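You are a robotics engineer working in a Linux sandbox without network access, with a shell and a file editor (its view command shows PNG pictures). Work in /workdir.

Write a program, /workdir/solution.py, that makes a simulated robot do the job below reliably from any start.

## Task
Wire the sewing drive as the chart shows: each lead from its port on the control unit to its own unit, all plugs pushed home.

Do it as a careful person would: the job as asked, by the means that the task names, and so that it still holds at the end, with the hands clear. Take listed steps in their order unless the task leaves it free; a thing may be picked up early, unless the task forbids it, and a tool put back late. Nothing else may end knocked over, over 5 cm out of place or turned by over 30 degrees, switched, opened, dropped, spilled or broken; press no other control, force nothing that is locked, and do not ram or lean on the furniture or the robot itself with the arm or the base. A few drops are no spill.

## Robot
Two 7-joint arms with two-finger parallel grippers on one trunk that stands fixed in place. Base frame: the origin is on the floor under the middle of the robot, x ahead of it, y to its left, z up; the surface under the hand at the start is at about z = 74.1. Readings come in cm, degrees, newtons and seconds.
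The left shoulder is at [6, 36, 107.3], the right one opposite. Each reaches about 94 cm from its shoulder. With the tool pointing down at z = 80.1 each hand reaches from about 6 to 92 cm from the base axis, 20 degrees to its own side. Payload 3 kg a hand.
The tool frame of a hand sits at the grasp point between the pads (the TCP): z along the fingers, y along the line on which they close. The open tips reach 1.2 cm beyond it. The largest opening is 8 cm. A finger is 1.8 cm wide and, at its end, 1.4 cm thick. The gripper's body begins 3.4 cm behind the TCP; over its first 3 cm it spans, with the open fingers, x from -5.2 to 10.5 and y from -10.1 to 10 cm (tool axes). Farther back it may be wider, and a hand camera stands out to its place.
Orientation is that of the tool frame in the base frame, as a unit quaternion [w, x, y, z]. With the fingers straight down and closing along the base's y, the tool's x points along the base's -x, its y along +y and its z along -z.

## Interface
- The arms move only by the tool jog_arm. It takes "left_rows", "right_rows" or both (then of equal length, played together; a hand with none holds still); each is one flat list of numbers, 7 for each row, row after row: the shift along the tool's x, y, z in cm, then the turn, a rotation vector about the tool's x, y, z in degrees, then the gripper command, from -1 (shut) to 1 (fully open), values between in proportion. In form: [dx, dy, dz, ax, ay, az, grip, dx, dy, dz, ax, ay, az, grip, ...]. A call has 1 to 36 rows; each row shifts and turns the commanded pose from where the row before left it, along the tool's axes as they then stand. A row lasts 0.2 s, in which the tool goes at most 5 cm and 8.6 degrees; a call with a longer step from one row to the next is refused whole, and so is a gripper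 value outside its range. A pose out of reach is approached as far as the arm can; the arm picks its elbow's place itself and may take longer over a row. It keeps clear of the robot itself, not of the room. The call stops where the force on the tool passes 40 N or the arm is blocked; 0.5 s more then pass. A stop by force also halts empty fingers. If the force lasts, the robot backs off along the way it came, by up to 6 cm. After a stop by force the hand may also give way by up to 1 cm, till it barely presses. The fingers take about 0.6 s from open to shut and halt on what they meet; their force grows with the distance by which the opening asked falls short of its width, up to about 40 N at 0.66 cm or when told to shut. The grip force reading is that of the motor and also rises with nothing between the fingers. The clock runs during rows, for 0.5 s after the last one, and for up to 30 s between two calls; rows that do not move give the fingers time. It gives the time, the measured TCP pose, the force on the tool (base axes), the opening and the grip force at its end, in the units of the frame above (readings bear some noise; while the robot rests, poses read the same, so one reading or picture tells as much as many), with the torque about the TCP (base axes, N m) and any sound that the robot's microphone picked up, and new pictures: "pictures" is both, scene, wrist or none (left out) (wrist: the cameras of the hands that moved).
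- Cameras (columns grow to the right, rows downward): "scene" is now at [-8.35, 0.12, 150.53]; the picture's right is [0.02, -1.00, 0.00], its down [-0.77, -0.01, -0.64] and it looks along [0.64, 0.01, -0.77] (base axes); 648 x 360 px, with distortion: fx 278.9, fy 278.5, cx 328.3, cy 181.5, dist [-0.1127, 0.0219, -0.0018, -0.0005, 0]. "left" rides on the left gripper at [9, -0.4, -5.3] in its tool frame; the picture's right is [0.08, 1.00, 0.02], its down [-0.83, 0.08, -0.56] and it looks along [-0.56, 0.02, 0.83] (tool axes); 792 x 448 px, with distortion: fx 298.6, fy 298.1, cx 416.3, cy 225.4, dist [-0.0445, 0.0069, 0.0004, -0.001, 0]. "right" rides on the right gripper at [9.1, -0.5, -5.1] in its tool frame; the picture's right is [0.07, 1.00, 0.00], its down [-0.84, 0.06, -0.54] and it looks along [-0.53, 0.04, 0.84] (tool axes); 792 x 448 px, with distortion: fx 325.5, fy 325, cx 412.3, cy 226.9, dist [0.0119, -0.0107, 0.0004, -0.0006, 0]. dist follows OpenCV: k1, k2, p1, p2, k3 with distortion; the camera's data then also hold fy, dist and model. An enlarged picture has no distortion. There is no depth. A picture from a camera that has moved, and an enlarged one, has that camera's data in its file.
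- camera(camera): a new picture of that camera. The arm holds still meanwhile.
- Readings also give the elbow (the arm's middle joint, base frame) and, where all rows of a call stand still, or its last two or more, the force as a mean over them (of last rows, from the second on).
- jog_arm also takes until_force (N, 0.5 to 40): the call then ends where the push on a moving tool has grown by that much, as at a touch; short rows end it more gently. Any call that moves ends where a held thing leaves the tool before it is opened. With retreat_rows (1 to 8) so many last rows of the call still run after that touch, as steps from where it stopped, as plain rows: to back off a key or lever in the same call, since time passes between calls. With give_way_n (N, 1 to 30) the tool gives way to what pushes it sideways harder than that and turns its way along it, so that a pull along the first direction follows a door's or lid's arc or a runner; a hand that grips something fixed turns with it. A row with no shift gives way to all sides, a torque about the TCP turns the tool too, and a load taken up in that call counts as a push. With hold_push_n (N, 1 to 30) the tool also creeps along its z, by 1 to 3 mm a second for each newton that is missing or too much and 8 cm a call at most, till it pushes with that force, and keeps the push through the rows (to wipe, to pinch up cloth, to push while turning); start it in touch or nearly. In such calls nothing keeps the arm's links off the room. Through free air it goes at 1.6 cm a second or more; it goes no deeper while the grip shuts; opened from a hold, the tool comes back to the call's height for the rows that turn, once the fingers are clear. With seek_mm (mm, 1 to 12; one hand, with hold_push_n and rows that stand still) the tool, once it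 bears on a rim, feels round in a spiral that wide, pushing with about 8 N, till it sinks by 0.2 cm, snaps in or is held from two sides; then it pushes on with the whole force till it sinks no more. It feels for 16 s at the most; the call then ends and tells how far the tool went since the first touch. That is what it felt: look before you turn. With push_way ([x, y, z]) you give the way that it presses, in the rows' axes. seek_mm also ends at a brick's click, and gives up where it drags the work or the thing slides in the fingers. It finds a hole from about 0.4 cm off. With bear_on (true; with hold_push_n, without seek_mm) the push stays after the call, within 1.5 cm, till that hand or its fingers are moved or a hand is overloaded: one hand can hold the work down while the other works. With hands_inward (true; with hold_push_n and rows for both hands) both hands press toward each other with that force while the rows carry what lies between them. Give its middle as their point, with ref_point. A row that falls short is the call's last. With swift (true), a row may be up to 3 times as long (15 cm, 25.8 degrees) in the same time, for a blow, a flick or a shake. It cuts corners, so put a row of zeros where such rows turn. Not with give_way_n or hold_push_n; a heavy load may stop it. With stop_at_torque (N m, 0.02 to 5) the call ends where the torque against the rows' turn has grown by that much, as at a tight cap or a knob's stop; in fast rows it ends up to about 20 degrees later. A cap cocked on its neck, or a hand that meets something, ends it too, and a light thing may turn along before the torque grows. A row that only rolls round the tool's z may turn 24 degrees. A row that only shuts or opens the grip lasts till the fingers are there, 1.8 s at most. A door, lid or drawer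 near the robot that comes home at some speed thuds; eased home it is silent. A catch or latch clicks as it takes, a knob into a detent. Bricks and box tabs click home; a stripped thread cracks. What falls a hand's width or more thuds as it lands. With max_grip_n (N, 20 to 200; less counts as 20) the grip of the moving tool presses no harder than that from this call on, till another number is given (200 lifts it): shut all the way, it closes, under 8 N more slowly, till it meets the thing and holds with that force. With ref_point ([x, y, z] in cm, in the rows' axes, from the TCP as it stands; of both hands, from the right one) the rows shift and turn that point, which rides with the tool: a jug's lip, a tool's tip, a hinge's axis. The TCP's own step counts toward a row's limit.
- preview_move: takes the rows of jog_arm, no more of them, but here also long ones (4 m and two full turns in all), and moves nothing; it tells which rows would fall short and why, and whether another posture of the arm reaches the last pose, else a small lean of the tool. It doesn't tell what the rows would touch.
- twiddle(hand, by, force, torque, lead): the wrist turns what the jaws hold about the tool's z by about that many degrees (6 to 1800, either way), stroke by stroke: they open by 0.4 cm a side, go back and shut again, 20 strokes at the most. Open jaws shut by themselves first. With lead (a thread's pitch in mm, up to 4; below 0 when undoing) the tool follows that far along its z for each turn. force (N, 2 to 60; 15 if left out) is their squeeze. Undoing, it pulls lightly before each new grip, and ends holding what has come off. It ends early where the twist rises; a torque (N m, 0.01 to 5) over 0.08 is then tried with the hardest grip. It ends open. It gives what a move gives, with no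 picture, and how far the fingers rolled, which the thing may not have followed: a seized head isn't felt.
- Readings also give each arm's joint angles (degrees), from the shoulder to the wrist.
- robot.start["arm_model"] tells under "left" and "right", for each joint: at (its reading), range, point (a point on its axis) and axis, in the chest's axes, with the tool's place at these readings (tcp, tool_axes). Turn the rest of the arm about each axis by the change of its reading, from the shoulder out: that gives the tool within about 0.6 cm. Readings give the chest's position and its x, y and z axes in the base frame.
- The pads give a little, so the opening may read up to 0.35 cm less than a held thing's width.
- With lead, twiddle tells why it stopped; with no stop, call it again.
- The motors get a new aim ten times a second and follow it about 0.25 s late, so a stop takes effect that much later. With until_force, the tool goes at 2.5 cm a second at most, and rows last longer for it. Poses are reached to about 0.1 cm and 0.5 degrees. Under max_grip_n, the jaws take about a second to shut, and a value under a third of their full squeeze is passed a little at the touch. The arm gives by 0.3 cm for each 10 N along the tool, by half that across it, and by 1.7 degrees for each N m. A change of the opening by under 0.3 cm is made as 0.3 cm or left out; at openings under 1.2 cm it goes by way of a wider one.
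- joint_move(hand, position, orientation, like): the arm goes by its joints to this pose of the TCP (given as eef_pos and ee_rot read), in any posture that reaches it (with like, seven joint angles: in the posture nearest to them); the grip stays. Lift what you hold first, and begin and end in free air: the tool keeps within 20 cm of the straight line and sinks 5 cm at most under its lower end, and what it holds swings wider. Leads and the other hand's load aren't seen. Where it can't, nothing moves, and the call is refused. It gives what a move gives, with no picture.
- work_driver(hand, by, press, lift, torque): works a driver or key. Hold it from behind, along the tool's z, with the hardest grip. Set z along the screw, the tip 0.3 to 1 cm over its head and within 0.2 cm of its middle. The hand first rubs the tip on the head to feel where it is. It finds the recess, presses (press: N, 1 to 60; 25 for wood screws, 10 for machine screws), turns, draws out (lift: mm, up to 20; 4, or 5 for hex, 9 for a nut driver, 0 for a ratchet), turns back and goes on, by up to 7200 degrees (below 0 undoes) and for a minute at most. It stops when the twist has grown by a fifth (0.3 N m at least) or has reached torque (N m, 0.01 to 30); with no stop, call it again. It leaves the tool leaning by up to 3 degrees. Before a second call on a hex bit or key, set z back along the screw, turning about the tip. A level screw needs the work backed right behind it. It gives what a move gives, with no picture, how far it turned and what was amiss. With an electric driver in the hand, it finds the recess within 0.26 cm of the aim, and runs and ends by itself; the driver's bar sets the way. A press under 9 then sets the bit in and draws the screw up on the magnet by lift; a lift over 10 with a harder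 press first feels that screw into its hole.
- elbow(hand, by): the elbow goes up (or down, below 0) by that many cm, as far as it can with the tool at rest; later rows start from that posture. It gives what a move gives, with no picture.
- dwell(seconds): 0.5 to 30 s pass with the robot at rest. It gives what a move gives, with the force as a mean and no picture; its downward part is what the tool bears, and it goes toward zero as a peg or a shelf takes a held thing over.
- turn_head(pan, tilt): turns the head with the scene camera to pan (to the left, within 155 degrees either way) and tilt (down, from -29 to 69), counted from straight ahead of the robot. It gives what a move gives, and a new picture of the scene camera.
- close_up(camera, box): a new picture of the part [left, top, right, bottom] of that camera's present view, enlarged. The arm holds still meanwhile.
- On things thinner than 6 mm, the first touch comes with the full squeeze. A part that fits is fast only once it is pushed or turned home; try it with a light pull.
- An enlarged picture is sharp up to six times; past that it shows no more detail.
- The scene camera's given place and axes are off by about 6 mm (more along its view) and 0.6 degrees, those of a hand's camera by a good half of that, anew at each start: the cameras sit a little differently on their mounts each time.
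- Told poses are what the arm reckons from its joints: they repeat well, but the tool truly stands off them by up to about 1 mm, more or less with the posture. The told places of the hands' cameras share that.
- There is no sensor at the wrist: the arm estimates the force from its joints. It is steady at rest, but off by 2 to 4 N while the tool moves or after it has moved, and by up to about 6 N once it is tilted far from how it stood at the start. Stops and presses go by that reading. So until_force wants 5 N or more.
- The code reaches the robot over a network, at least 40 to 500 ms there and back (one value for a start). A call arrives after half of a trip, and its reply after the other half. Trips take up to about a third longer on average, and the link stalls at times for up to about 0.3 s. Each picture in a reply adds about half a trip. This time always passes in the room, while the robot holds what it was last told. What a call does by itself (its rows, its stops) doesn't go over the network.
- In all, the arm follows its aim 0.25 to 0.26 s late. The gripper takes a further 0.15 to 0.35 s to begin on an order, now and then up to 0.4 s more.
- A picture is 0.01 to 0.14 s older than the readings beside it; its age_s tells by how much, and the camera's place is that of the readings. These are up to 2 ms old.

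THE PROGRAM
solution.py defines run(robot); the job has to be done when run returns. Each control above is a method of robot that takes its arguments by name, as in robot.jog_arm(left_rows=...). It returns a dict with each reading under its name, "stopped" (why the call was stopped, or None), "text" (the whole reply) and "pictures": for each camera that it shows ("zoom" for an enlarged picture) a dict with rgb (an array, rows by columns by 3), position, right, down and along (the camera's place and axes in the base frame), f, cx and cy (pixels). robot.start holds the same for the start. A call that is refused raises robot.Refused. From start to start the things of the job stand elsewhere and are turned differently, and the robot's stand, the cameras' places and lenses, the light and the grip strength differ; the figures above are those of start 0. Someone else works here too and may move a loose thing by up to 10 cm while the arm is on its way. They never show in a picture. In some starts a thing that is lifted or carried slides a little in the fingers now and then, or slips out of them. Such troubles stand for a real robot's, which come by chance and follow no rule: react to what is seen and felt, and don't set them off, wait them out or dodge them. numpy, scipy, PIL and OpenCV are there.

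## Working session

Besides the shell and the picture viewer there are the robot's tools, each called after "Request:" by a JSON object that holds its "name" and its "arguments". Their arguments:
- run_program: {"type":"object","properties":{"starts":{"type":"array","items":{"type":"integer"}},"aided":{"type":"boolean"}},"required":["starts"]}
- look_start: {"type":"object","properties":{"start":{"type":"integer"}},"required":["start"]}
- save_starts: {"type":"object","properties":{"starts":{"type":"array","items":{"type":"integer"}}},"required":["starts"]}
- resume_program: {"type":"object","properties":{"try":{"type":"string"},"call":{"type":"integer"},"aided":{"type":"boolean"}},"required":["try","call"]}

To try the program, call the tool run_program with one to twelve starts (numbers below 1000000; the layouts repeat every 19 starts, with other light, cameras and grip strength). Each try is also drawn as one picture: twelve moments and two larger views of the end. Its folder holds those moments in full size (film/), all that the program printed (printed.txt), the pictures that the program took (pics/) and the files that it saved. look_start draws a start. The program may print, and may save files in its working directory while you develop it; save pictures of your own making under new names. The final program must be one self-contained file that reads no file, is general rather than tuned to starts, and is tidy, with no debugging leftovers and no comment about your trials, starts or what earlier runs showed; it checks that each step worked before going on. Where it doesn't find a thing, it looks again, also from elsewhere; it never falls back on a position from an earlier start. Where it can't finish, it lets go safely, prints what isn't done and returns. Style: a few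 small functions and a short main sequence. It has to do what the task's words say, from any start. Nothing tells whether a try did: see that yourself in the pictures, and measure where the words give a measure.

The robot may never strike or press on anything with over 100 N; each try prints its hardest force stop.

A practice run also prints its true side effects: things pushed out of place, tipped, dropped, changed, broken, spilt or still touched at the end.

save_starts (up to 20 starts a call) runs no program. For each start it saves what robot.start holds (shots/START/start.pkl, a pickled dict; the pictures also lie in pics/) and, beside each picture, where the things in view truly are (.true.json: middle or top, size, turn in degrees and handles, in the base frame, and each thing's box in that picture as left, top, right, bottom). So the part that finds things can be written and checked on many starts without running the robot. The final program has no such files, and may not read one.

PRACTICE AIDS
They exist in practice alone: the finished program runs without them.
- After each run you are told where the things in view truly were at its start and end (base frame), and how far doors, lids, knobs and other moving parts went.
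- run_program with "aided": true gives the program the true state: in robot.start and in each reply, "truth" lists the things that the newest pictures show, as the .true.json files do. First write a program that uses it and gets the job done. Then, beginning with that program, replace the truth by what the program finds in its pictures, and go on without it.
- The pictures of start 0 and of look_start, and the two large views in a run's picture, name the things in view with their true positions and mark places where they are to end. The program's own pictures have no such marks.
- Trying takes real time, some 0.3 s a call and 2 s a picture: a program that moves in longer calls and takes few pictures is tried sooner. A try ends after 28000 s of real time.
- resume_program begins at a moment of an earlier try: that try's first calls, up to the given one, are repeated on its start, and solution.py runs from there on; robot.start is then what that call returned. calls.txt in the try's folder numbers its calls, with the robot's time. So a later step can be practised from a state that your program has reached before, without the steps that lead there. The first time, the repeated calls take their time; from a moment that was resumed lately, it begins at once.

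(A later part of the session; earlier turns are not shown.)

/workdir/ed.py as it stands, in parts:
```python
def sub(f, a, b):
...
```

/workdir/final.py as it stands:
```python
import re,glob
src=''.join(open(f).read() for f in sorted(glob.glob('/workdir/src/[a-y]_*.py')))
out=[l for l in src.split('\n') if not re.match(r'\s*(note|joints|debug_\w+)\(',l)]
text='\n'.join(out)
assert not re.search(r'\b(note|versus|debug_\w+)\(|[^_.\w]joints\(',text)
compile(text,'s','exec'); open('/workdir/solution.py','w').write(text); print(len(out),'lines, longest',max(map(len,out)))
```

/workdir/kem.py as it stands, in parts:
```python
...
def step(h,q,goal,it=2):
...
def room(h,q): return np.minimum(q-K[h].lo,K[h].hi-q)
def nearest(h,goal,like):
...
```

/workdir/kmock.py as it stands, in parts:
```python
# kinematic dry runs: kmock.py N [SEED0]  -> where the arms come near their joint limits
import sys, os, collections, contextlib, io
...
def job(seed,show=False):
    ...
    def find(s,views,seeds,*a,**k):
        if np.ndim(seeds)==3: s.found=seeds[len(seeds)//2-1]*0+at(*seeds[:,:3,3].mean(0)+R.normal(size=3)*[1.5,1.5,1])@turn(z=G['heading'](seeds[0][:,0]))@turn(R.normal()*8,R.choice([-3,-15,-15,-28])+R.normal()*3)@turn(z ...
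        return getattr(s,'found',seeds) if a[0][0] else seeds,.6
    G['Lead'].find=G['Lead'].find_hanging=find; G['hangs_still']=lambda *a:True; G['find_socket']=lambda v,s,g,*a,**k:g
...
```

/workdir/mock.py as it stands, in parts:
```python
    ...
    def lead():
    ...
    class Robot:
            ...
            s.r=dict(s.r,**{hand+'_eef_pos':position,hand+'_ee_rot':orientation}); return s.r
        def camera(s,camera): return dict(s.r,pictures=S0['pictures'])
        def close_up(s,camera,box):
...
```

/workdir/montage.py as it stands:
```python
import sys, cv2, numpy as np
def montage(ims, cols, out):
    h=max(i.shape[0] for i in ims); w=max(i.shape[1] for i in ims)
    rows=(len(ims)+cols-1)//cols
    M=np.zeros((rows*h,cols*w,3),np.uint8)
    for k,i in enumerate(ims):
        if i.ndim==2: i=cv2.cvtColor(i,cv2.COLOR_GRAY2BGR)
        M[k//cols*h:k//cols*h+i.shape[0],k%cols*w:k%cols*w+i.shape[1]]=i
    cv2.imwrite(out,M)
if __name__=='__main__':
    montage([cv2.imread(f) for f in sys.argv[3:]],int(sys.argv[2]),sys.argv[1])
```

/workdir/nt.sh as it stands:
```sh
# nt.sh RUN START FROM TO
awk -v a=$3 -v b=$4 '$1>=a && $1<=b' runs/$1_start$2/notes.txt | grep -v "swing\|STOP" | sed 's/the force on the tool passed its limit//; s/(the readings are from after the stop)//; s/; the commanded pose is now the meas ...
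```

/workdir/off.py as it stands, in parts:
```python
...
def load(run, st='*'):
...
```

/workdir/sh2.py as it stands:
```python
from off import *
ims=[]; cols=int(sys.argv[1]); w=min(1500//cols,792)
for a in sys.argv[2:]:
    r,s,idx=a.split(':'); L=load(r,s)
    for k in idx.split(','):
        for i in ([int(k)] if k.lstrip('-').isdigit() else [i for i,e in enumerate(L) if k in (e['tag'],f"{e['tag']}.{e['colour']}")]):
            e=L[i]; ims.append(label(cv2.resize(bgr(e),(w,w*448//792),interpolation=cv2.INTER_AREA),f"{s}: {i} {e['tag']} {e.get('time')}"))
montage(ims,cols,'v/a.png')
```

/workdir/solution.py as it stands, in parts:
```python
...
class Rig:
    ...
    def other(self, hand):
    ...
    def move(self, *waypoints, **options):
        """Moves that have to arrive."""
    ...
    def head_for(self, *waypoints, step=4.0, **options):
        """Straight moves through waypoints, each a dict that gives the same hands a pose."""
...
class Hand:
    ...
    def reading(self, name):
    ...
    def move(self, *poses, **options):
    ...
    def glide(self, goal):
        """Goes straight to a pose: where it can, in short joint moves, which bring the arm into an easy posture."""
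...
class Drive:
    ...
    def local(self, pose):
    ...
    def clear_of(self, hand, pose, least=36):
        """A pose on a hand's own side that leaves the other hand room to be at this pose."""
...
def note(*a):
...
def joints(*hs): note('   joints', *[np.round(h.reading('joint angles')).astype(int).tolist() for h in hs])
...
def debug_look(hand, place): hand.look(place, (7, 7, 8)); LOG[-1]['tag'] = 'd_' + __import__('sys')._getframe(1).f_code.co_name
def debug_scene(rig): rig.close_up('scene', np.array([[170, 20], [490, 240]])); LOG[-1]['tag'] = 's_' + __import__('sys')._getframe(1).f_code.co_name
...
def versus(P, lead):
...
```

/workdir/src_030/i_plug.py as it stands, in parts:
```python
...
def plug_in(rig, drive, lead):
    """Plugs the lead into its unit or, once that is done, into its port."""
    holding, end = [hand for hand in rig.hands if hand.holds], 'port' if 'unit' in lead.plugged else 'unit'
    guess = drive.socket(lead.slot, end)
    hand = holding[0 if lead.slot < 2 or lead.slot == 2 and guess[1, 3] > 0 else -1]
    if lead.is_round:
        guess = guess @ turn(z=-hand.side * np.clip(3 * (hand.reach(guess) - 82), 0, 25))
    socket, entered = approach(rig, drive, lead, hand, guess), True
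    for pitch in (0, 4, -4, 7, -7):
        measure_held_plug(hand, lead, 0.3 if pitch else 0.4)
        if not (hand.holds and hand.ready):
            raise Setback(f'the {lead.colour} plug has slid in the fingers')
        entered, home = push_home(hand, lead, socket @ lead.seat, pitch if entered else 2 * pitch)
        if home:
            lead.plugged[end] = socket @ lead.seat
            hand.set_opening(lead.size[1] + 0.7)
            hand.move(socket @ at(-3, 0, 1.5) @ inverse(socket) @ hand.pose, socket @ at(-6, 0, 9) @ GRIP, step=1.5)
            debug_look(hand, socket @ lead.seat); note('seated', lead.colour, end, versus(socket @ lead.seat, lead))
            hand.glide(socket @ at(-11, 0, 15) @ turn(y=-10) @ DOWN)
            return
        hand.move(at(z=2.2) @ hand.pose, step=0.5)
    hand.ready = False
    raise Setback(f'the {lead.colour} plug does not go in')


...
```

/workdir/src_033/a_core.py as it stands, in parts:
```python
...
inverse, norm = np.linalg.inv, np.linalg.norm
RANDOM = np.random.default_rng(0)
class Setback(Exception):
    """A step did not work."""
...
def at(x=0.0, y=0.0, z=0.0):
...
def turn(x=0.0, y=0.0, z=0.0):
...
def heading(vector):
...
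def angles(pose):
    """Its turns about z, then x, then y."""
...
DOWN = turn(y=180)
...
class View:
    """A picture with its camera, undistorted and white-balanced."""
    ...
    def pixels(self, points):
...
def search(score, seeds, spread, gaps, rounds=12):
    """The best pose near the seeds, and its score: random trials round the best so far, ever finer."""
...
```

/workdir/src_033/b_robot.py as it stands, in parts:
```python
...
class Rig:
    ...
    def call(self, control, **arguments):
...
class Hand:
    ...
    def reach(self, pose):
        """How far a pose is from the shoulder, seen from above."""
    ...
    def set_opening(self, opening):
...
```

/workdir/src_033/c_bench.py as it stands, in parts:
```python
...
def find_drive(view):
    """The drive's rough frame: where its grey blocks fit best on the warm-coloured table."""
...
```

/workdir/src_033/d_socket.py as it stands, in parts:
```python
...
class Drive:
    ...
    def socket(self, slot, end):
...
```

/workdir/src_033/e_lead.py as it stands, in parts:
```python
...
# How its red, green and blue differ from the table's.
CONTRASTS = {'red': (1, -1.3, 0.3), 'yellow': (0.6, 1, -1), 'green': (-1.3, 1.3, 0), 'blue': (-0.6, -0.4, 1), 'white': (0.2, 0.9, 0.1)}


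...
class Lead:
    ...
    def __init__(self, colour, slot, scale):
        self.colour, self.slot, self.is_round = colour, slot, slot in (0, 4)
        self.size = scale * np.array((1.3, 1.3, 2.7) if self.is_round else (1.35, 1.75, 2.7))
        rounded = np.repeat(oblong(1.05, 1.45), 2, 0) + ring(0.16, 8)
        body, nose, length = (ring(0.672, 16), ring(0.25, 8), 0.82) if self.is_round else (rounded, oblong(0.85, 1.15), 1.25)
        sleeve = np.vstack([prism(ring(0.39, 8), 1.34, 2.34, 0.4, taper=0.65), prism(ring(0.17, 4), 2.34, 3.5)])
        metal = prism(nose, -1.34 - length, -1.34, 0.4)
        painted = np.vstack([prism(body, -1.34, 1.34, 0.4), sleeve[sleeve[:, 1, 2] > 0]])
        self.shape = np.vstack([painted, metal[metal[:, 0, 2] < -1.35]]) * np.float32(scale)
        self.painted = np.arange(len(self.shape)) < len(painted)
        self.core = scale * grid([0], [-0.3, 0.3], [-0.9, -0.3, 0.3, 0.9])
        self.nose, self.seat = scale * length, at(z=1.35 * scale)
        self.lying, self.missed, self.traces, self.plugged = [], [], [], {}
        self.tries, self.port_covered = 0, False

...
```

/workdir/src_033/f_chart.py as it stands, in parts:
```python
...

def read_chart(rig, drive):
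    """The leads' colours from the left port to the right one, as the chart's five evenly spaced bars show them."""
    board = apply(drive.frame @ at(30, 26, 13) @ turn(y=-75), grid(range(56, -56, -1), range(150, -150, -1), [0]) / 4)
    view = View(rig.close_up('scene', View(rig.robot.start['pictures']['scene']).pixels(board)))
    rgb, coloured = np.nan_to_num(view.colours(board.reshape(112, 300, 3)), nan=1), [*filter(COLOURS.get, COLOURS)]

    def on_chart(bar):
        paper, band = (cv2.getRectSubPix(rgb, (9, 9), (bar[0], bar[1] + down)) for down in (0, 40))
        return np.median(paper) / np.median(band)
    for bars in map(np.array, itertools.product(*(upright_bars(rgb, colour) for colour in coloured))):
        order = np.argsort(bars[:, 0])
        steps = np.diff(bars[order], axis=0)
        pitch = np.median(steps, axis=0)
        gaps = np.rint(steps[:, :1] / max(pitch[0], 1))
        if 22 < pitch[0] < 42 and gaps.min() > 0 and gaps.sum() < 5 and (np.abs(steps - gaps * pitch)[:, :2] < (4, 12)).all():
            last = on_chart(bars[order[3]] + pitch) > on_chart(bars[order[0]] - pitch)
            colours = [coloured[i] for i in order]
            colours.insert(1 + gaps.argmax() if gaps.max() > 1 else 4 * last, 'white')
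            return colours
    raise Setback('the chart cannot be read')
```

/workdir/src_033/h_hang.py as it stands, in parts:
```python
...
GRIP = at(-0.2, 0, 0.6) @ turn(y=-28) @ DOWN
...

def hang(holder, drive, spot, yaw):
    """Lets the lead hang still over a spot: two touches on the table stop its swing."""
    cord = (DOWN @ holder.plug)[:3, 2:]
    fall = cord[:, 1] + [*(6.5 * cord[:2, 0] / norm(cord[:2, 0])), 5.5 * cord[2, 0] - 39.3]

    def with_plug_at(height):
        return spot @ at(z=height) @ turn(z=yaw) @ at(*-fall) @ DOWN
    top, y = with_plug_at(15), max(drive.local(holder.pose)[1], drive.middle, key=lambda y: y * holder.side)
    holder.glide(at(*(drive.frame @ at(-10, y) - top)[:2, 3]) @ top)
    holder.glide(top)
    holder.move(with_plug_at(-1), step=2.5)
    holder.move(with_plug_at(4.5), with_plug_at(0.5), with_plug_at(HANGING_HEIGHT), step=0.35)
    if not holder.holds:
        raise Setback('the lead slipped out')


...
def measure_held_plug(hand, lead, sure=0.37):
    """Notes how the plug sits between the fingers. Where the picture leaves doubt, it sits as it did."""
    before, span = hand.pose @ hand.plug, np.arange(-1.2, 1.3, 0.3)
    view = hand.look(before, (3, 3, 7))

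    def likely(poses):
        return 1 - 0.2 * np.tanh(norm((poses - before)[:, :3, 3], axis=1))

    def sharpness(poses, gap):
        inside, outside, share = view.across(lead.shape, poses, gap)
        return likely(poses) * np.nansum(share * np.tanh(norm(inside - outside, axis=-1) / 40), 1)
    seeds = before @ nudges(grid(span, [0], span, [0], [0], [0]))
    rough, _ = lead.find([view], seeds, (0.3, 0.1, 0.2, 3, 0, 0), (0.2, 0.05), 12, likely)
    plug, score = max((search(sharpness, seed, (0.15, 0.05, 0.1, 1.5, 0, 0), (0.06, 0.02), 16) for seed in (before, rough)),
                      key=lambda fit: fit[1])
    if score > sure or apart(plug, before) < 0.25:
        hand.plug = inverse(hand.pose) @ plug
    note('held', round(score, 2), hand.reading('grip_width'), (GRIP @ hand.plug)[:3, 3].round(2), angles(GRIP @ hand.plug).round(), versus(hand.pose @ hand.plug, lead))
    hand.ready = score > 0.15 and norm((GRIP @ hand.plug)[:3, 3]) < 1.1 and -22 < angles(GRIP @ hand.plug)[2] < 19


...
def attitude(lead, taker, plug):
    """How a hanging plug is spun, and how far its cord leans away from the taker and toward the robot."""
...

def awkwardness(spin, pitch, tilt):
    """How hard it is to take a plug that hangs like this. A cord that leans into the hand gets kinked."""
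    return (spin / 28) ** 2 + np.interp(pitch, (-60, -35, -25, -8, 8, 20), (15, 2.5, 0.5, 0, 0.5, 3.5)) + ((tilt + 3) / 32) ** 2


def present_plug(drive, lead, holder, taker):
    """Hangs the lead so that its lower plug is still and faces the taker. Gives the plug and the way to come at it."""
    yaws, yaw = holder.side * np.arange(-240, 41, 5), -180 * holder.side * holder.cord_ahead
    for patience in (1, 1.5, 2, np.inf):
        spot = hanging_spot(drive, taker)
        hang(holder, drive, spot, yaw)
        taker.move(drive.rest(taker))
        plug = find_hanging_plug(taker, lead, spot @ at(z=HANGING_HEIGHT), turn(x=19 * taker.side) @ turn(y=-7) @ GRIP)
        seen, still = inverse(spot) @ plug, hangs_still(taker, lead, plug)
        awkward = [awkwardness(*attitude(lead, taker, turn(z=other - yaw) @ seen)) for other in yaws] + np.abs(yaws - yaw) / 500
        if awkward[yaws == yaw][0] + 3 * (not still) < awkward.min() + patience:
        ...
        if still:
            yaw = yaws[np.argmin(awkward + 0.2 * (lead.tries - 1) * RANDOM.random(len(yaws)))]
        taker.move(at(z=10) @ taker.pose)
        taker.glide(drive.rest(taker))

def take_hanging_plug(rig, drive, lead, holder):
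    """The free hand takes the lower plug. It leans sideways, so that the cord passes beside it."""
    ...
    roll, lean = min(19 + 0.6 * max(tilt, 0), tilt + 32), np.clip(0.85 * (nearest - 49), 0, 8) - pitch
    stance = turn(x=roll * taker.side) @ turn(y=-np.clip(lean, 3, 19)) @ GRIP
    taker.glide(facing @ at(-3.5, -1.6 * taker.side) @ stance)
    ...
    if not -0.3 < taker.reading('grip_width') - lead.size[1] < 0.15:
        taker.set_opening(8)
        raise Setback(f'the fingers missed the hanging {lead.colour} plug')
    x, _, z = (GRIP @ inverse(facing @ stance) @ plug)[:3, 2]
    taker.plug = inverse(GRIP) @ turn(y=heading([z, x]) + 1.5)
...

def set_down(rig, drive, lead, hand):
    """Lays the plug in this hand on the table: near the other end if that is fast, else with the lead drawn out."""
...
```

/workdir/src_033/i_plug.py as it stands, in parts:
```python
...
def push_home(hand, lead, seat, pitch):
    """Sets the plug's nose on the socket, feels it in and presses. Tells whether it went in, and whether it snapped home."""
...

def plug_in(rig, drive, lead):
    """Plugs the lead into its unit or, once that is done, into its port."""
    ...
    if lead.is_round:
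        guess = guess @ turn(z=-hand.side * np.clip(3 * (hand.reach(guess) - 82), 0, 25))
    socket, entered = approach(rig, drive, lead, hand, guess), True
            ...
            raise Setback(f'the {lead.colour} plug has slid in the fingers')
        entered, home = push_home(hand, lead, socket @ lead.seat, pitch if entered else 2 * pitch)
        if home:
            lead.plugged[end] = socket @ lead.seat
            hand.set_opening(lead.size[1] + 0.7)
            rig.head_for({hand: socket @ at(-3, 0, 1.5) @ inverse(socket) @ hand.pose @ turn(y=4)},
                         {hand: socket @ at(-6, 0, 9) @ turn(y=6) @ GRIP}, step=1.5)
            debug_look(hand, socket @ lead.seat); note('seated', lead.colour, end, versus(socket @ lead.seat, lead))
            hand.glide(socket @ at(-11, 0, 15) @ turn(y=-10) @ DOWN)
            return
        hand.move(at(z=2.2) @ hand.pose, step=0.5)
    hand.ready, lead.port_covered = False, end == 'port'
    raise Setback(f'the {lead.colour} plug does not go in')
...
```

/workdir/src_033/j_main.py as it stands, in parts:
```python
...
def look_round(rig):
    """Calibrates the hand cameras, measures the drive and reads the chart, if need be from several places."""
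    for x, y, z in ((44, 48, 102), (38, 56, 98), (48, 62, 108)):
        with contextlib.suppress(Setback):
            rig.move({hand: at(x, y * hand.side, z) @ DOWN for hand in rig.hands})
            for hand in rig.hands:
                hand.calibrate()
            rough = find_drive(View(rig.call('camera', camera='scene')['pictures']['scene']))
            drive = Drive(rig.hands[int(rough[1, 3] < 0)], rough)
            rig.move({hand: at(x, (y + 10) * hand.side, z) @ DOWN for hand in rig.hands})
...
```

```bash
cd /workdir && for s in 85 74; do grep -v "joints\|swing\|held" runs/033_start$s/notes.txt | grep -B7 "does not go in" | sed 's/  */ /g' | cut -c1-130; done; grep -n "seek" runs/033_start85/calls.txt | tail -7 | cut -c1-420; python - <<'E'
from off import *
for st in (85,74):
    L=load(33,st); print([(i,round(e['time']),e['cam']) for i,e in enumerate(L) if e['tag']=='d_push_home' and e['colour']=='white'])
E
```

```text
1042.0 socket 0.99 [ 0.33 -0.1 0.11] 0.0
1045.6 aim #213 true [-0.09 0.02 0.09] tilt 0/2 yaw 18
1059.8 seated white unit #214 true [-0.07 -0.17 -0. ] tilt 0/4 yaw 20
1070.3 socket 0.78 [ 0.03 -0.12 0.06] 0.0
1074.2 aim #220 true [ 0.01 0.08 -0.08] tilt 0/2 yaw -15
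1088.6 aim #222 true [-0.09 0.05 0.06] tilt 4/6 yaw -12
1102.1 aim #224 true [-0.03 -0.02 0.07] tilt 4/5 yaw -12
1107.3 SETBACK the white plug does not go in [] 
1334.2 seated white unit #237 true [ 0.04 -0.03 0.14] tilt 0/1 yaw 6
1347.8 socket 0.16 [-1.01 0.51 -0.08] 0.0
1352.2 socket 0.18 [-0.87 0.95 -0.35] 0.0
1355.5 socket 0.29 [-1.21 0.95 -0.13] 0.0
1360.0 aim #249 true [-0.01 -0.07 0.11] tilt 0/2 yaw 15
1374.4 aim #251 true [-0.07 -0.01 0.04] tilt 4/5 yaw 15
1382.2 aim #253 true [-0.16 -0.01 0.12] tilt 4/7 yaw 13
1391.8 SETBACK the white plug does not go in [] 
[(213, 1046, 'right'), (220, 1074, 'left'), (222, 1089, 'left'), (224, 1102, 'left'), (242, 1205, 'right'), (249, 1232, 'left'), (251, 1245, 'left')]
[(236, 1327, 'right'), (249, 1360, 'left'), (251, 1374, 'left'), (253, 1382, 'left'), (271, 1492, 'right'), (278, 1518, 'left')]
```

```bash
cd /workdir && sh nt.sh 033 85 1070 1260 170 | grep push; sh nt.sh 033 74 1350 1530 170 | grep push; python sh2.py 4 33:85:220,224,249,251 33:74:247,249,253,278; grep -h " push " runs/03[123]*/notes.txt | python -c "
import sys,re,numpy as np
R=np.array([[float(x) for x in re.search(r'\[(.*?)\]',l)[1].split()]+['snap' in l.split(']')[2][:8]] for l in sys.stdin]); print(np.percentile(R[R[:,3]>0,2],[0,5,50,95,100]))"
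```

```text
1084.3 push 0 [0.09 0.04 0.35] [-1.2, 1.4, 2.0] None it sank and bears again
1098.1 push 4 [ 0.12 -0.08 0.18] [0.3, -1.3, 1.0] None it sank and bears again
1105.7 push -4 [-0.12 0.05 0.2 ] [-0.3, -0.8, 1.6] None it sank and bears again
1215.5 push 0 [ 0.1 -0.09 -0.12] [-2.1, 0.0, 2.4] snap it sank and bears again
1241.1 push 0 [-0.01 0.02 0.2 ] [-0.9, -1.0, 1.9] None it sank and bears again
1249.6 push 4 [ 0.1 -0.01 0.06] [-0.3, -0.6, 1.8] snap it sank and bears again
1369.9 push 0 [0.15 0.03 0.23] [0.1, 1.1, -1.0] None it sank and bears again
1377.9 push 4 [ 0.12 -0.02 0.36] [-0.3, 1.6, 1.0] None it sank and bears again
1390.2 push -4 [-0.09 0.02 0.42] [1.8, 0.2, -3.2] None it sank and bears again
1496.3 push 0 [-0.21 -0.01 0.04] [-0.9, 0.1, 0.2] snap it sank and bears again
1522.0 push 0 [-0. 0.04 0.18] [2.1, -0.5, -0.6] snap it sank and bears again
[-0.47   -0.1975 -0.05    0.07    0.18  ]
```

View /workdir/v/a.png

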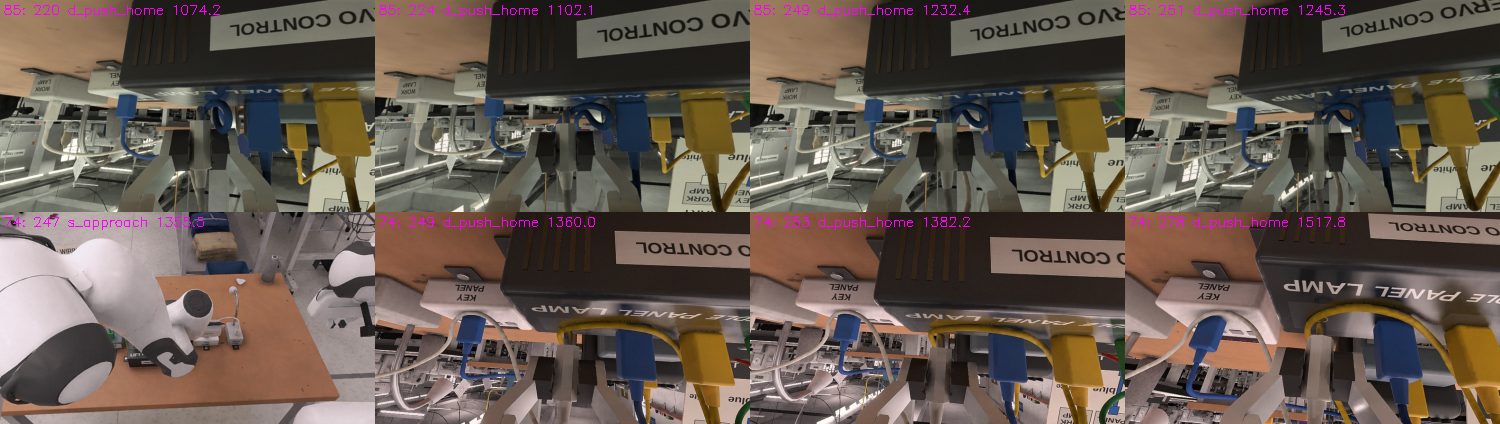

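```bash
cd /workdir && python - <<'E'
from ed import sub
sub('src/f_chart.py','def read_chart(rig, drive):','def read_chart(rig, drive, scene):')
sub('src/f_chart.py',"View(rig.robot.start['pictures']['scene']).pixels(board)","scene.pixels(board)")
sub('src/j_main.py','''    for x, y, z in ((44, 48, 102), (38, 56, 98), (48, 62, 108)):
        with contextlib.suppress(Setback):
''','''    for x, y, z, pan, tilt in ((44, 48, 102, 0, 50), (38, 56, 98, 12, 44), (48, 62, 108, -10, 48)):
        with contextlib.suppress(Setback):
            rig.call('turn_head', pan=pan, tilt=tilt)
''')
sub('src/j_main.py','''            rough = find_drive(View(rig.call('camera', camera='scene')['pictures']['scene']))
''','''            scene = View(rig.call('camera', camera='scene')['pictures']['scene'])
            rough = find_drive(scene)
''')
sub('src/j_main.py','read_chart(rig, drive)','read_chart(rig, drive, scene)')
sub('src/h_hang.py','''def awkwardness(spin, pitch, tilt):
    """How hard it is to take a plug that hangs like this. A cord that leans into the hand gets kinked."""
    return (spin / 28) ** 2 + np.interp(pitch, (-60, -35, -25, -8, 8, 20), (15, 2.5, 0.5, 0, 0.5, 3.5)) + ((tilt + 3) / 32) ** 2
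''','''def awkwardness(lead, taker, plug):
    """How hard it is to take a plug that hangs like this; the more so if the fingers have missed it that way."""
    spin, pitch, tilt = attitude(lead, taker, plug)
    cost = np.interp(pitch, (-60, -35, -25, -10, 5, 20), (15, 2.5, 0.4, 0, 0.5, 3.5))
    cost += np.interp(tilt, (-60, -30, -17, 0, 35, 60), (3, 2, 0.3, 0, 0.8, 3)) + (spin / 28) ** 2
    return cost + sum(1.5 * np.exp(-(norm(missed[1:] - (pitch, tilt)) / 15) ** 2) for missed in lead.missed_attitudes)
''')
sub('src/h_hang.py','awkwardness(*attitude(lead, taker, turn(z=other - yaw) @ seen))','awkwardness(lead, taker, turn(z=other - yaw) @ seen)')
sub('src/h_hang.py','yaws[np.argmin(awkward + 0.2 * (lead.tries - 1) * RANDOM.random(len(yaws)))]','yaws[awkward.argmin()]')
sub('src/h_hang.py','np.clip(lean, 3, 19))','np.clip(lean, 3 if roll > 8 else 19, 19))')
sub('src/h_hang.py','''        taker.set_opening(8)
''','''        taker.set_opening(8)
        lead.missed_attitudes.append(attitude(lead, taker, inverse(facing) @ plug))
''')
sub('src/e_lead.py','self.lying, self.missed, self.traces, self.plugged = [], [], [], {}','self.lying, self.missed, self.missed_attitudes, self.traces, self.plugged = [], [], [], [], {}')
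sub('mock.py','''        def camera(s,camera)''','''        def turn_head(s,pan,tilt): return dict(s.r,pictures=S0['pictures'])
        def camera(s,camera)''')
E
cat > /tmp/r.py <<'E'
import sys; sys.path.insert(0,'/workdir')
from kem import *
exec(open('/workdir/src/a_core.py').read())
for x,y in ((53.6,-47.5),(54.6,-36),(59.4,-43.7),(57.7,-29),(50,-17),(52,-5),(50,10),(62,-43)):
  out=[]
  for yaw in (0,20,-20,35):
    q,e=nearest('right',at(x,y,79.5)@turn(z=yaw)@turn(y=-20)@DOWN,np.array([0,20,0,110,0,20,0.]))
    for lean in range(20,60):
        q,e=step('right',q,at(x,y,79.5)@turn(z=yaw)@turn(y=-lean)@DOWN)
        if room('right',q).min()<1 or e>.3: break
    out.append(lean-28)
  print((x,y),round(np.hypot(x-6,y+36)),'max in-hand pitch',out)
E
python /tmp/r.py; sh nt.sh 033 44 1848 1915 140 | grep "held\|joints"
```

```text
(53.6, -47.5) 49 max in-hand pitch [5, 17, 4, 31]
(54.6, -36) 49 max in-hand pitch [4, 7, 7, 19]
(59.4, -43.7) 54 max in-hand pitch [8, 18, 9, 31]
(57.7, -29) 52 max in-hand pitch [7, 8, 15, 14]
(50, -17) 48 max in-hand pitch [7, 3, 31, 4]
(52, -5) 55 max in-hand pitch [31, 11, 31, 9]
(50, 10) 64 max in-hand pitch [31, 31, 31, 17]
(62, -43) 56 max in-hand pitch [10, 20, 11, 31]
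1848.7 joints [77, 56, -17, 83, -7, 10, 0]
1858.3 joints [-72, 64, 99, 153, -72, 61, 11] [-51, 2, 88, 159, 37, 11, -70]
1858.3 held 0.47 1.42 [ 0.04 -0.07 -0.29] [ 0. -1. 16.] #269 true [0.1 0.02 0.1 ] tilt 29/22 yaw 29
1862.8 held 0.45 1.42 [ 0.09 -0.13 -0.36] [ 0. -1. 16.] #270 true [-0.11 0.1 0.05] tilt 36/29 yaw 28
1870.3 joints [-26, 22, 16, 146, -3, -14, -12] [-10, 68, 76, 106, -80, 53, 25]
1870.3 held 0.47 1.42 [ 0.07 -0.12 -0.41] [ 0. -0. 16.] #274 true [-0.04 0.04 0.11] tilt 16/9 yaw 31
1891.2 held 0.41 1.42 [ 0.15 -0.01 -0.34] [ 0. -1. 16.] #276 true [-0.14 0.01 0.08] tilt 5/1 yaw 31
1911.4 held 0.44 1.42 [ 0.04 -0.03 -0.35] [ 0. -0. 16.] #278 true [-0.09 0.03 0.02] tilt 7/1 yaw 29
1913.5 joints [-10, 68, 76, 106, -80, 53, 25] [-31, 32, 21, 146, 1, -33, -19]
```

```bash
cd /workdir && python - <<'E'
from ed import sub
sub('src/i_plug.py','''def plug_in(rig, drive, lead):''','''def easiest_spin(hand, socket):
    """How far to spin a round plug in its socket, where the wrist would else be bent too far or out of reach."""
    if angles(GRIP @ hand.plug)[2] > hand.reach(socket) - 47:
        askew = heading(socket[:, 0]) - heading(socket[:2, 3] - hand.shoulder)
        return np.copysign(max(30 - abs(askew), 0), askew)
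    return -hand.side * np.clip(3 * (hand.reach(socket) - 82), 0, 25)


def plug_in(rig, drive, lead):''')
sub('src/i_plug.py','turn(z=-hand.side * np.clip(3 * (hand.reach(guess) - 82), 0, 25))','turn(z=easiest_spin(hand, guess))')
sub('src/i_plug.py','''        entered, home = push_home(''','''        hand.ready = False
        entered, home = push_home(''')
sub('src/i_plug.py',"    hand.ready, lead.port_covered = False, end == 'port'","    lead.port_covered = end == 'port'")
sub('kmock.py',"return getattr(s,'found',seeds) if a[0][0] else seeds,.6","return getattr(s,'found',seeds) if a[0][0] else seeds,.6 ")
E
./mk.sh && timeout 300 python -W ignore mock.py 0.2 3 && sh k2.sh | grep -v "^  "
```

```text
0 9 0 ['Not done: the drive or its chart was not found, so no lead is plugged in.'] 
1 1229 17 [] 
2 1190 13 [] 
never called: ['shows_cord_on_port', 'gaps_in', 'blobs', 'lying_plugs', 'upright_bars', 'read_chart', 'on_chart', 'unplug', 'save_log', 'save_log']
stuck 1 of 50
1 take_hanging_plug+11 6 (80, 70, -18, 3, 'right') ('right', [51, 52, -16, 110, -17, -33, -8]) x: [70]
stuck 2 of 50
1 take_hanging_plug+23 4 (2, 70, -11, 1, 'left') ('left', [6, 49, -4, 34, 3, 97, -86]) x: [70]
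1  1 (27, 49, -10, 3, 'right') ('right', [164, -10, -149, 166, -16, -9, -23]) x: [49]
```

```bash
cd /workdir && python final.py && python - <<'E'
import ast,re
src=open('solution.py').read(); T=ast.parse(src)
for f in ast.walk(T):
    if isinstance(f,ast.FunctionDef):
        st={n.id for n in ast.walk(f) if isinstance(n,ast.Name) and isinstance(n.ctx,ast.Store)}|{a.arg for a in f.args.args}
        ld={n.id for n in ast.walk(f) if isinstance(n,ast.Name) and isinstance(n.ctx,ast.Load)}
        if st-ld-{'_','self'}: print('unused in',f.name,st-ld-{'_','self'})
        if len(re.findall(r'\b'+f.name+r'\b',src))<2 and f.name!='run': print('never used',f.name)
        if f.end_lineno-f.lineno>22: print('long',f.name,f.end_lineno-f.lineno+1)
for a in set(re.findall(r'self\.(\w+)',src)):
    if len(re.findall(r'\.'+a+r'\b',src))<2: print('attr',a)
print([(i+1,len(l)) for i,l in enumerate(src.split('\n')) if len(l)>130])
print([l for l in src.split('\n') if re.search(r'truth|open\(|pickle|trial|start \d|run \d|debug',l)])
E
```

```text
1146 lines, longest 135
long take_hanging_plug 26
long plug_in 24
attr posture
attr blobs
[(464, 135)]
['    """The best pose near the seeds, and its score: random trials round the best so far, ever finer."""']
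```

```bash
cd /workdir && python - <<'E'
from ed import sub
s=open('src/h_hang.py').read()
a=s.index('def take_hanging_plug'); b=s.index('def set_down')
new='''def grip_hanging_plug(drive, lead, taker, plug, facing):
    """Closes the fingers on a hanging plug. The hand leans sideways, so that the cord passes beside it."""
    _, pitch, tilt = hanging = attitude(lead, taker, inverse(facing) @ plug)
    nearest = min(taker.reach(drive.socket(lead.slot, end)) for end in ('unit', 'port'))
    roll, lean = min(19 + 0.6 * max(tilt, 0), tilt + 32), np.clip(0.85 * (nearest - 49), 0, 8) - pitch
    stance = turn(x=roll * taker.side) @ turn(y=-np.clip(lean, 3 if roll > 8 else 19, 19)) @ GRIP
    taker.glide(facing @ at(-3.5, -1.6 * taker.side) @ stance)
    taker.move(facing @ at(0, -1.6 * taker.side) @ stance, facing @ stance, step=0.7)
    debug_look(taker, plug); note('before', versus(plug, lead), round(pitch), round(tilt), round(lean)); joints(taker)
    taker.set_opening(0)
    if not -0.3 < taker.reading('grip_width') - lead.size[1] < 0.15:
        taker.set_opening(8)
        lead.missed_attitudes.append(hanging)
        raise Setback(f'the fingers missed the hanging {lead.colour} plug')
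    x, _, z = (GRIP @ inverse(facing @ stance) @ plug)[:3, 2]
    taker.plug = inverse(GRIP) @ turn(y=heading([z, x]) + 1.5)


def take_hanging_plug(rig, drive, lead, holder):
    """The free hand takes the lower plug, and both hands bring the lead to the middle."""
    taker = rig.other(holder)
    taker.opening = 8
    taker.move(at(z=26 - drive.local(taker.pose)[2]) @ taker.pose)
    taker.glide(drive.clear_of(taker, holder.pose))
    plug, facing = present_plug(drive, lead, holder, taker)
    grip_hanging_plug(drive, lead, taker, plug, facing)
    if slant(taker) > 30:  # This end is kinked; letting the lead hang from it bends it the other way.
        holder.ready = False
    rig.head_for({holder: drive.facing(holder, *drive.local(facing @ at(23, 3 * taker.side, 26)))}, step=3)
    rig.move({holder: drive.facing(holder, -13, drive.middle + 13 * holder.side, 20, 10),
              taker: drive.facing(taker, -13, drive.middle + 13 * taker.side, 13, 15)}, step=3)
    debug_scene(rig); joints(*rig.hands)
    measure_held_plug(taker, lead)


'''
open('src/h_hang.py','w').write(s[:a]+new+s[b:])
sub('src/h_hang.py','''def hang(holder, drive, spot, yaw):''','''def slant(hand):
    """How much more than usual the hand has to lean for its plug to stand upright."""
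    return angles(GRIP @ hand.plug)[2]


def hang(holder, drive, spot, yaw):''')
sub('src/h_hang.py','-22 < angles(GRIP @ hand.plug)[2] < 19','-22 < slant(hand) < 19')
sub('src/i_plug.py','if angles(GRIP @ hand.plug)[2] > hand.reach','if slant(hand) > hand.reach')
sub('src/i_plug.py','''            hand.set_opening(lead.size[1] + 0.7)
            rig.head_for({hand: socket @ at(-3, 0, 1.5) @ inverse(socket) @ hand.pose @ turn(y=4)},
                         {hand: socket @ at(-6, 0, 9) @ turn(y=6) @ GRIP}, step=1.5)
            debug_look(hand, socket @ lead.seat); note('seated', lead.colour, end, versus(socket @ lead.seat, lead))
            hand.glide(socket @ at(-11, 0, 15) @ turn(y=-10) @ DOWN)
            return
''','''            return leave_socket(rig, lead, hand, socket)
''')
sub('src/i_plug.py','''def plug_in(rig, drive, lead):''','''def leave_socket(rig, lead, hand, socket):
    """Lets go of a seated plug and draws the fingers back from round its cord."""
    hand.set_opening(lead.size[1] + 0.7)
    rig.head_for({hand: socket @ at(-3, 0, 1.5) @ inverse(socket) @ hand.pose @ turn(y=4)},
                 {hand: socket @ at(-6, 0, 9) @ turn(y=6) @ GRIP}, step=1.5)
    debug_look(hand, socket @ lead.seat); note('seated', lead.colour, versus(socket @ lead.seat, lead))
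    hand.glide(socket @ at(-11, 0, 15) @ turn(y=-10) @ DOWN)


def plug_in(rig, drive, lead):''')
sub('src/e_lead.py',"'green': (-1.3, 1.3, 0), 'blue'","'green': (-1.3, 1.3, 0),\n             'blue'")
sub('src/a_core.py','random trials round','random guesses round')
E
./mk.sh && timeout 300 python -W ignore mock.py 0.2 4 && python final.py && rm -rf src_034 && cp -r src src_034 && cp solution.py final_034.py
```

```text
0 9 0 ['Not done: the drive or its chart was not found, so no lead is plugged in.'] 
1 1229 17 [] 
2 1190 13 [] 
3 1040 9 [] 
never called: ['shows_cord_on_port', 'gaps_in', 'blobs', 'lying_plugs', 'upright_bars', 'read_chart', 'on_chart', 'save_log', 'save_log']
1161 lines, longest 130
```

```bash
cd /workdir && cmp solution.py final_034.py && echo same && wc solution.py && python -c "import ast;ast.parse(open('solution.py').read())" && tail -120 solution.py
```

```text
same
 1160  7467 58452 solution.py

def back_off(rig, drive):
    """After a setback: empty hands open and draw back, and both rise clear of the table."""
    for hand in rig.hands:
        if not hand.holds:
            hand.set_opening(max(hand.opening, 2.5))
            rig.head_for({hand: hand.pose @ at(z=-4)}, step=1.5)
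        rig.head_for({hand: at(z=max(18 - drive.local(hand.pose)[2], 0)) @ hand.pose}, step=2)


def let_go(rig, drive, lead):
    """Lays down what is still held, if need be right where the hand is."""
    for hand in rig.hands:
        if hand.holds and not attempt(set_down, rig, drive, lead, hand) and hand.holds:
            attempt(hand.feel, at(z=2.6 - drive.local(hand.pose)[2]) @ hand.pose, 8)
            attempt(hand.set_opening, 4)
            attempt(back_off, rig, drive)


def clear_hands(rig, drive):
    for hand in rig.hands:
        hand.opening = 8
    attempt(rig.head_for, {hand: drive.rest(hand) for hand in rig.hands})
    for hand in rig.hands:
        attempt(hand.glide, drive.rest(hand))


def next_step(rig, drive, lead):
    """Does what comes next for a lead, going by which ends are held and which are plugged in."""
    holding = [hand for hand in rig.hands if hand.holds]
    unready = [hand for hand in holding if not hand.ready]
    if not holding:
        unplug(rig, drive, lead)
    elif len(holding) + len(lead.plugged) < 2:
        take_hanging_plug(rig, drive, lead, holding[0])
    elif unready:
        set_down(rig, drive, lead, min(unready, key=lambda hand: hand.since))
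    else:
        plug_in(rig, drive, lead)


def uppermost(leads):
    """The first of the leads or, if it is covered, the one on top of it."""
    lead = leads[0]
    for _ in leads:
        lead = next((other for other in leads if other is not lead and lead.lies_under(other)), lead)
    return lead


def work_on(rig, drive, lead, loose):
    """Takes a lead step by step till both ends are home, or till it has to be begun anew."""
    if lead.port_covered:
        attempt(clear_port, rig, drive, lead)
    if not lead.plugged:
        pick_up(rig, drive, lead, loose)
    setbacks = 0
    for _ in range(16):
        if len(lead.plugged) == 2 or setbacks == 3 or not (lead.plugged or any(hand.holds for hand in rig.hands)):
            return
        setbacks = 0 if attempt(next_step, rig, drive, lead) else setbacks + 1
        if setbacks:
            back_off(rig, drive)


def wire_one(rig, drive, leads):
    """Works on the next of these leads. One that has failed three times waits for the others."""
    lead, loose = min(leads, key=lambda lead: lead.tries // 3), [lead for lead in leads if not lead.plugged]
    if not lead.plugged:
        survey(rig, drive, loose, len(lead.missed))
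        lead = uppermost([other for other in loose if other.tries // 3 == lead.tries // 3])
    lead.tries += 1
    if not attempt(work_on, rig, drive, lead, loose):
        attempt(back_off, rig, drive)
    let_go(rig, drive, lead)


def check_wiring(rig, drive, leads):
    """Forgets any plug that is not seen to be home any more."""
    for lead in leads:
        lead.plugged = {end: seat for end, seat in lead.plugged.items() if is_home(rig, drive, lead, seat)}


def look_round(rig):
    """Calibrates the hand cameras, measures the drive and reads the chart, if need be from several places."""
    for x, y, z, pan, tilt in ((44, 48, 102, 0, 50), (38, 56, 98, 12, 44), (48, 62, 108, -10, 48)):
        with contextlib.suppress(Setback):
            rig.call('turn_head', pan=pan, tilt=tilt)
            rig.move({hand: at(x, y * hand.side, z) @ DOWN for hand in rig.hands})
            for hand in rig.hands:
                hand.calibrate()
            scene = View(rig.call('camera', camera='scene')['pictures']['scene'])
            rough = find_drive(scene)
            drive = Drive(rig.hands[int(rough[1, 3] < 0)], rough)
            rig.move({hand: at(x, (y + 10) * hand.side, z) @ DOWN for hand in rig.hands})
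            colours = read_chart(rig, drive, scene)
            drive.leads = [Lead(colours[slot], slot, drive.scale) for slot in (2, 1, 3, 0, 4)]
            return drive
    return None


def unfinished(leads):
    return [lead for lead in leads if len(lead.plugged) < 2]


def run(robot):
    rig = Rig(robot)
    drive = look_round(rig)
    if not drive:
        return print('Not done: the drive or its chart was not found, so no lead is plugged in.')
    leads = drive.leads
    for _ in range(20):
        if not unfinished(leads):
            return
        attempt(wire_one, rig, drive, unfinished(leads))
        clear_hands(rig, drive)
        if not unfinished(leads):
            attempt(check_wiring, rig, drive, leads)
            clear_hands(rig, drive)
    for lead in unfinished(leads):
        print(f'Not done: the {lead.colour} lead is not plugged in at both ends.')
```

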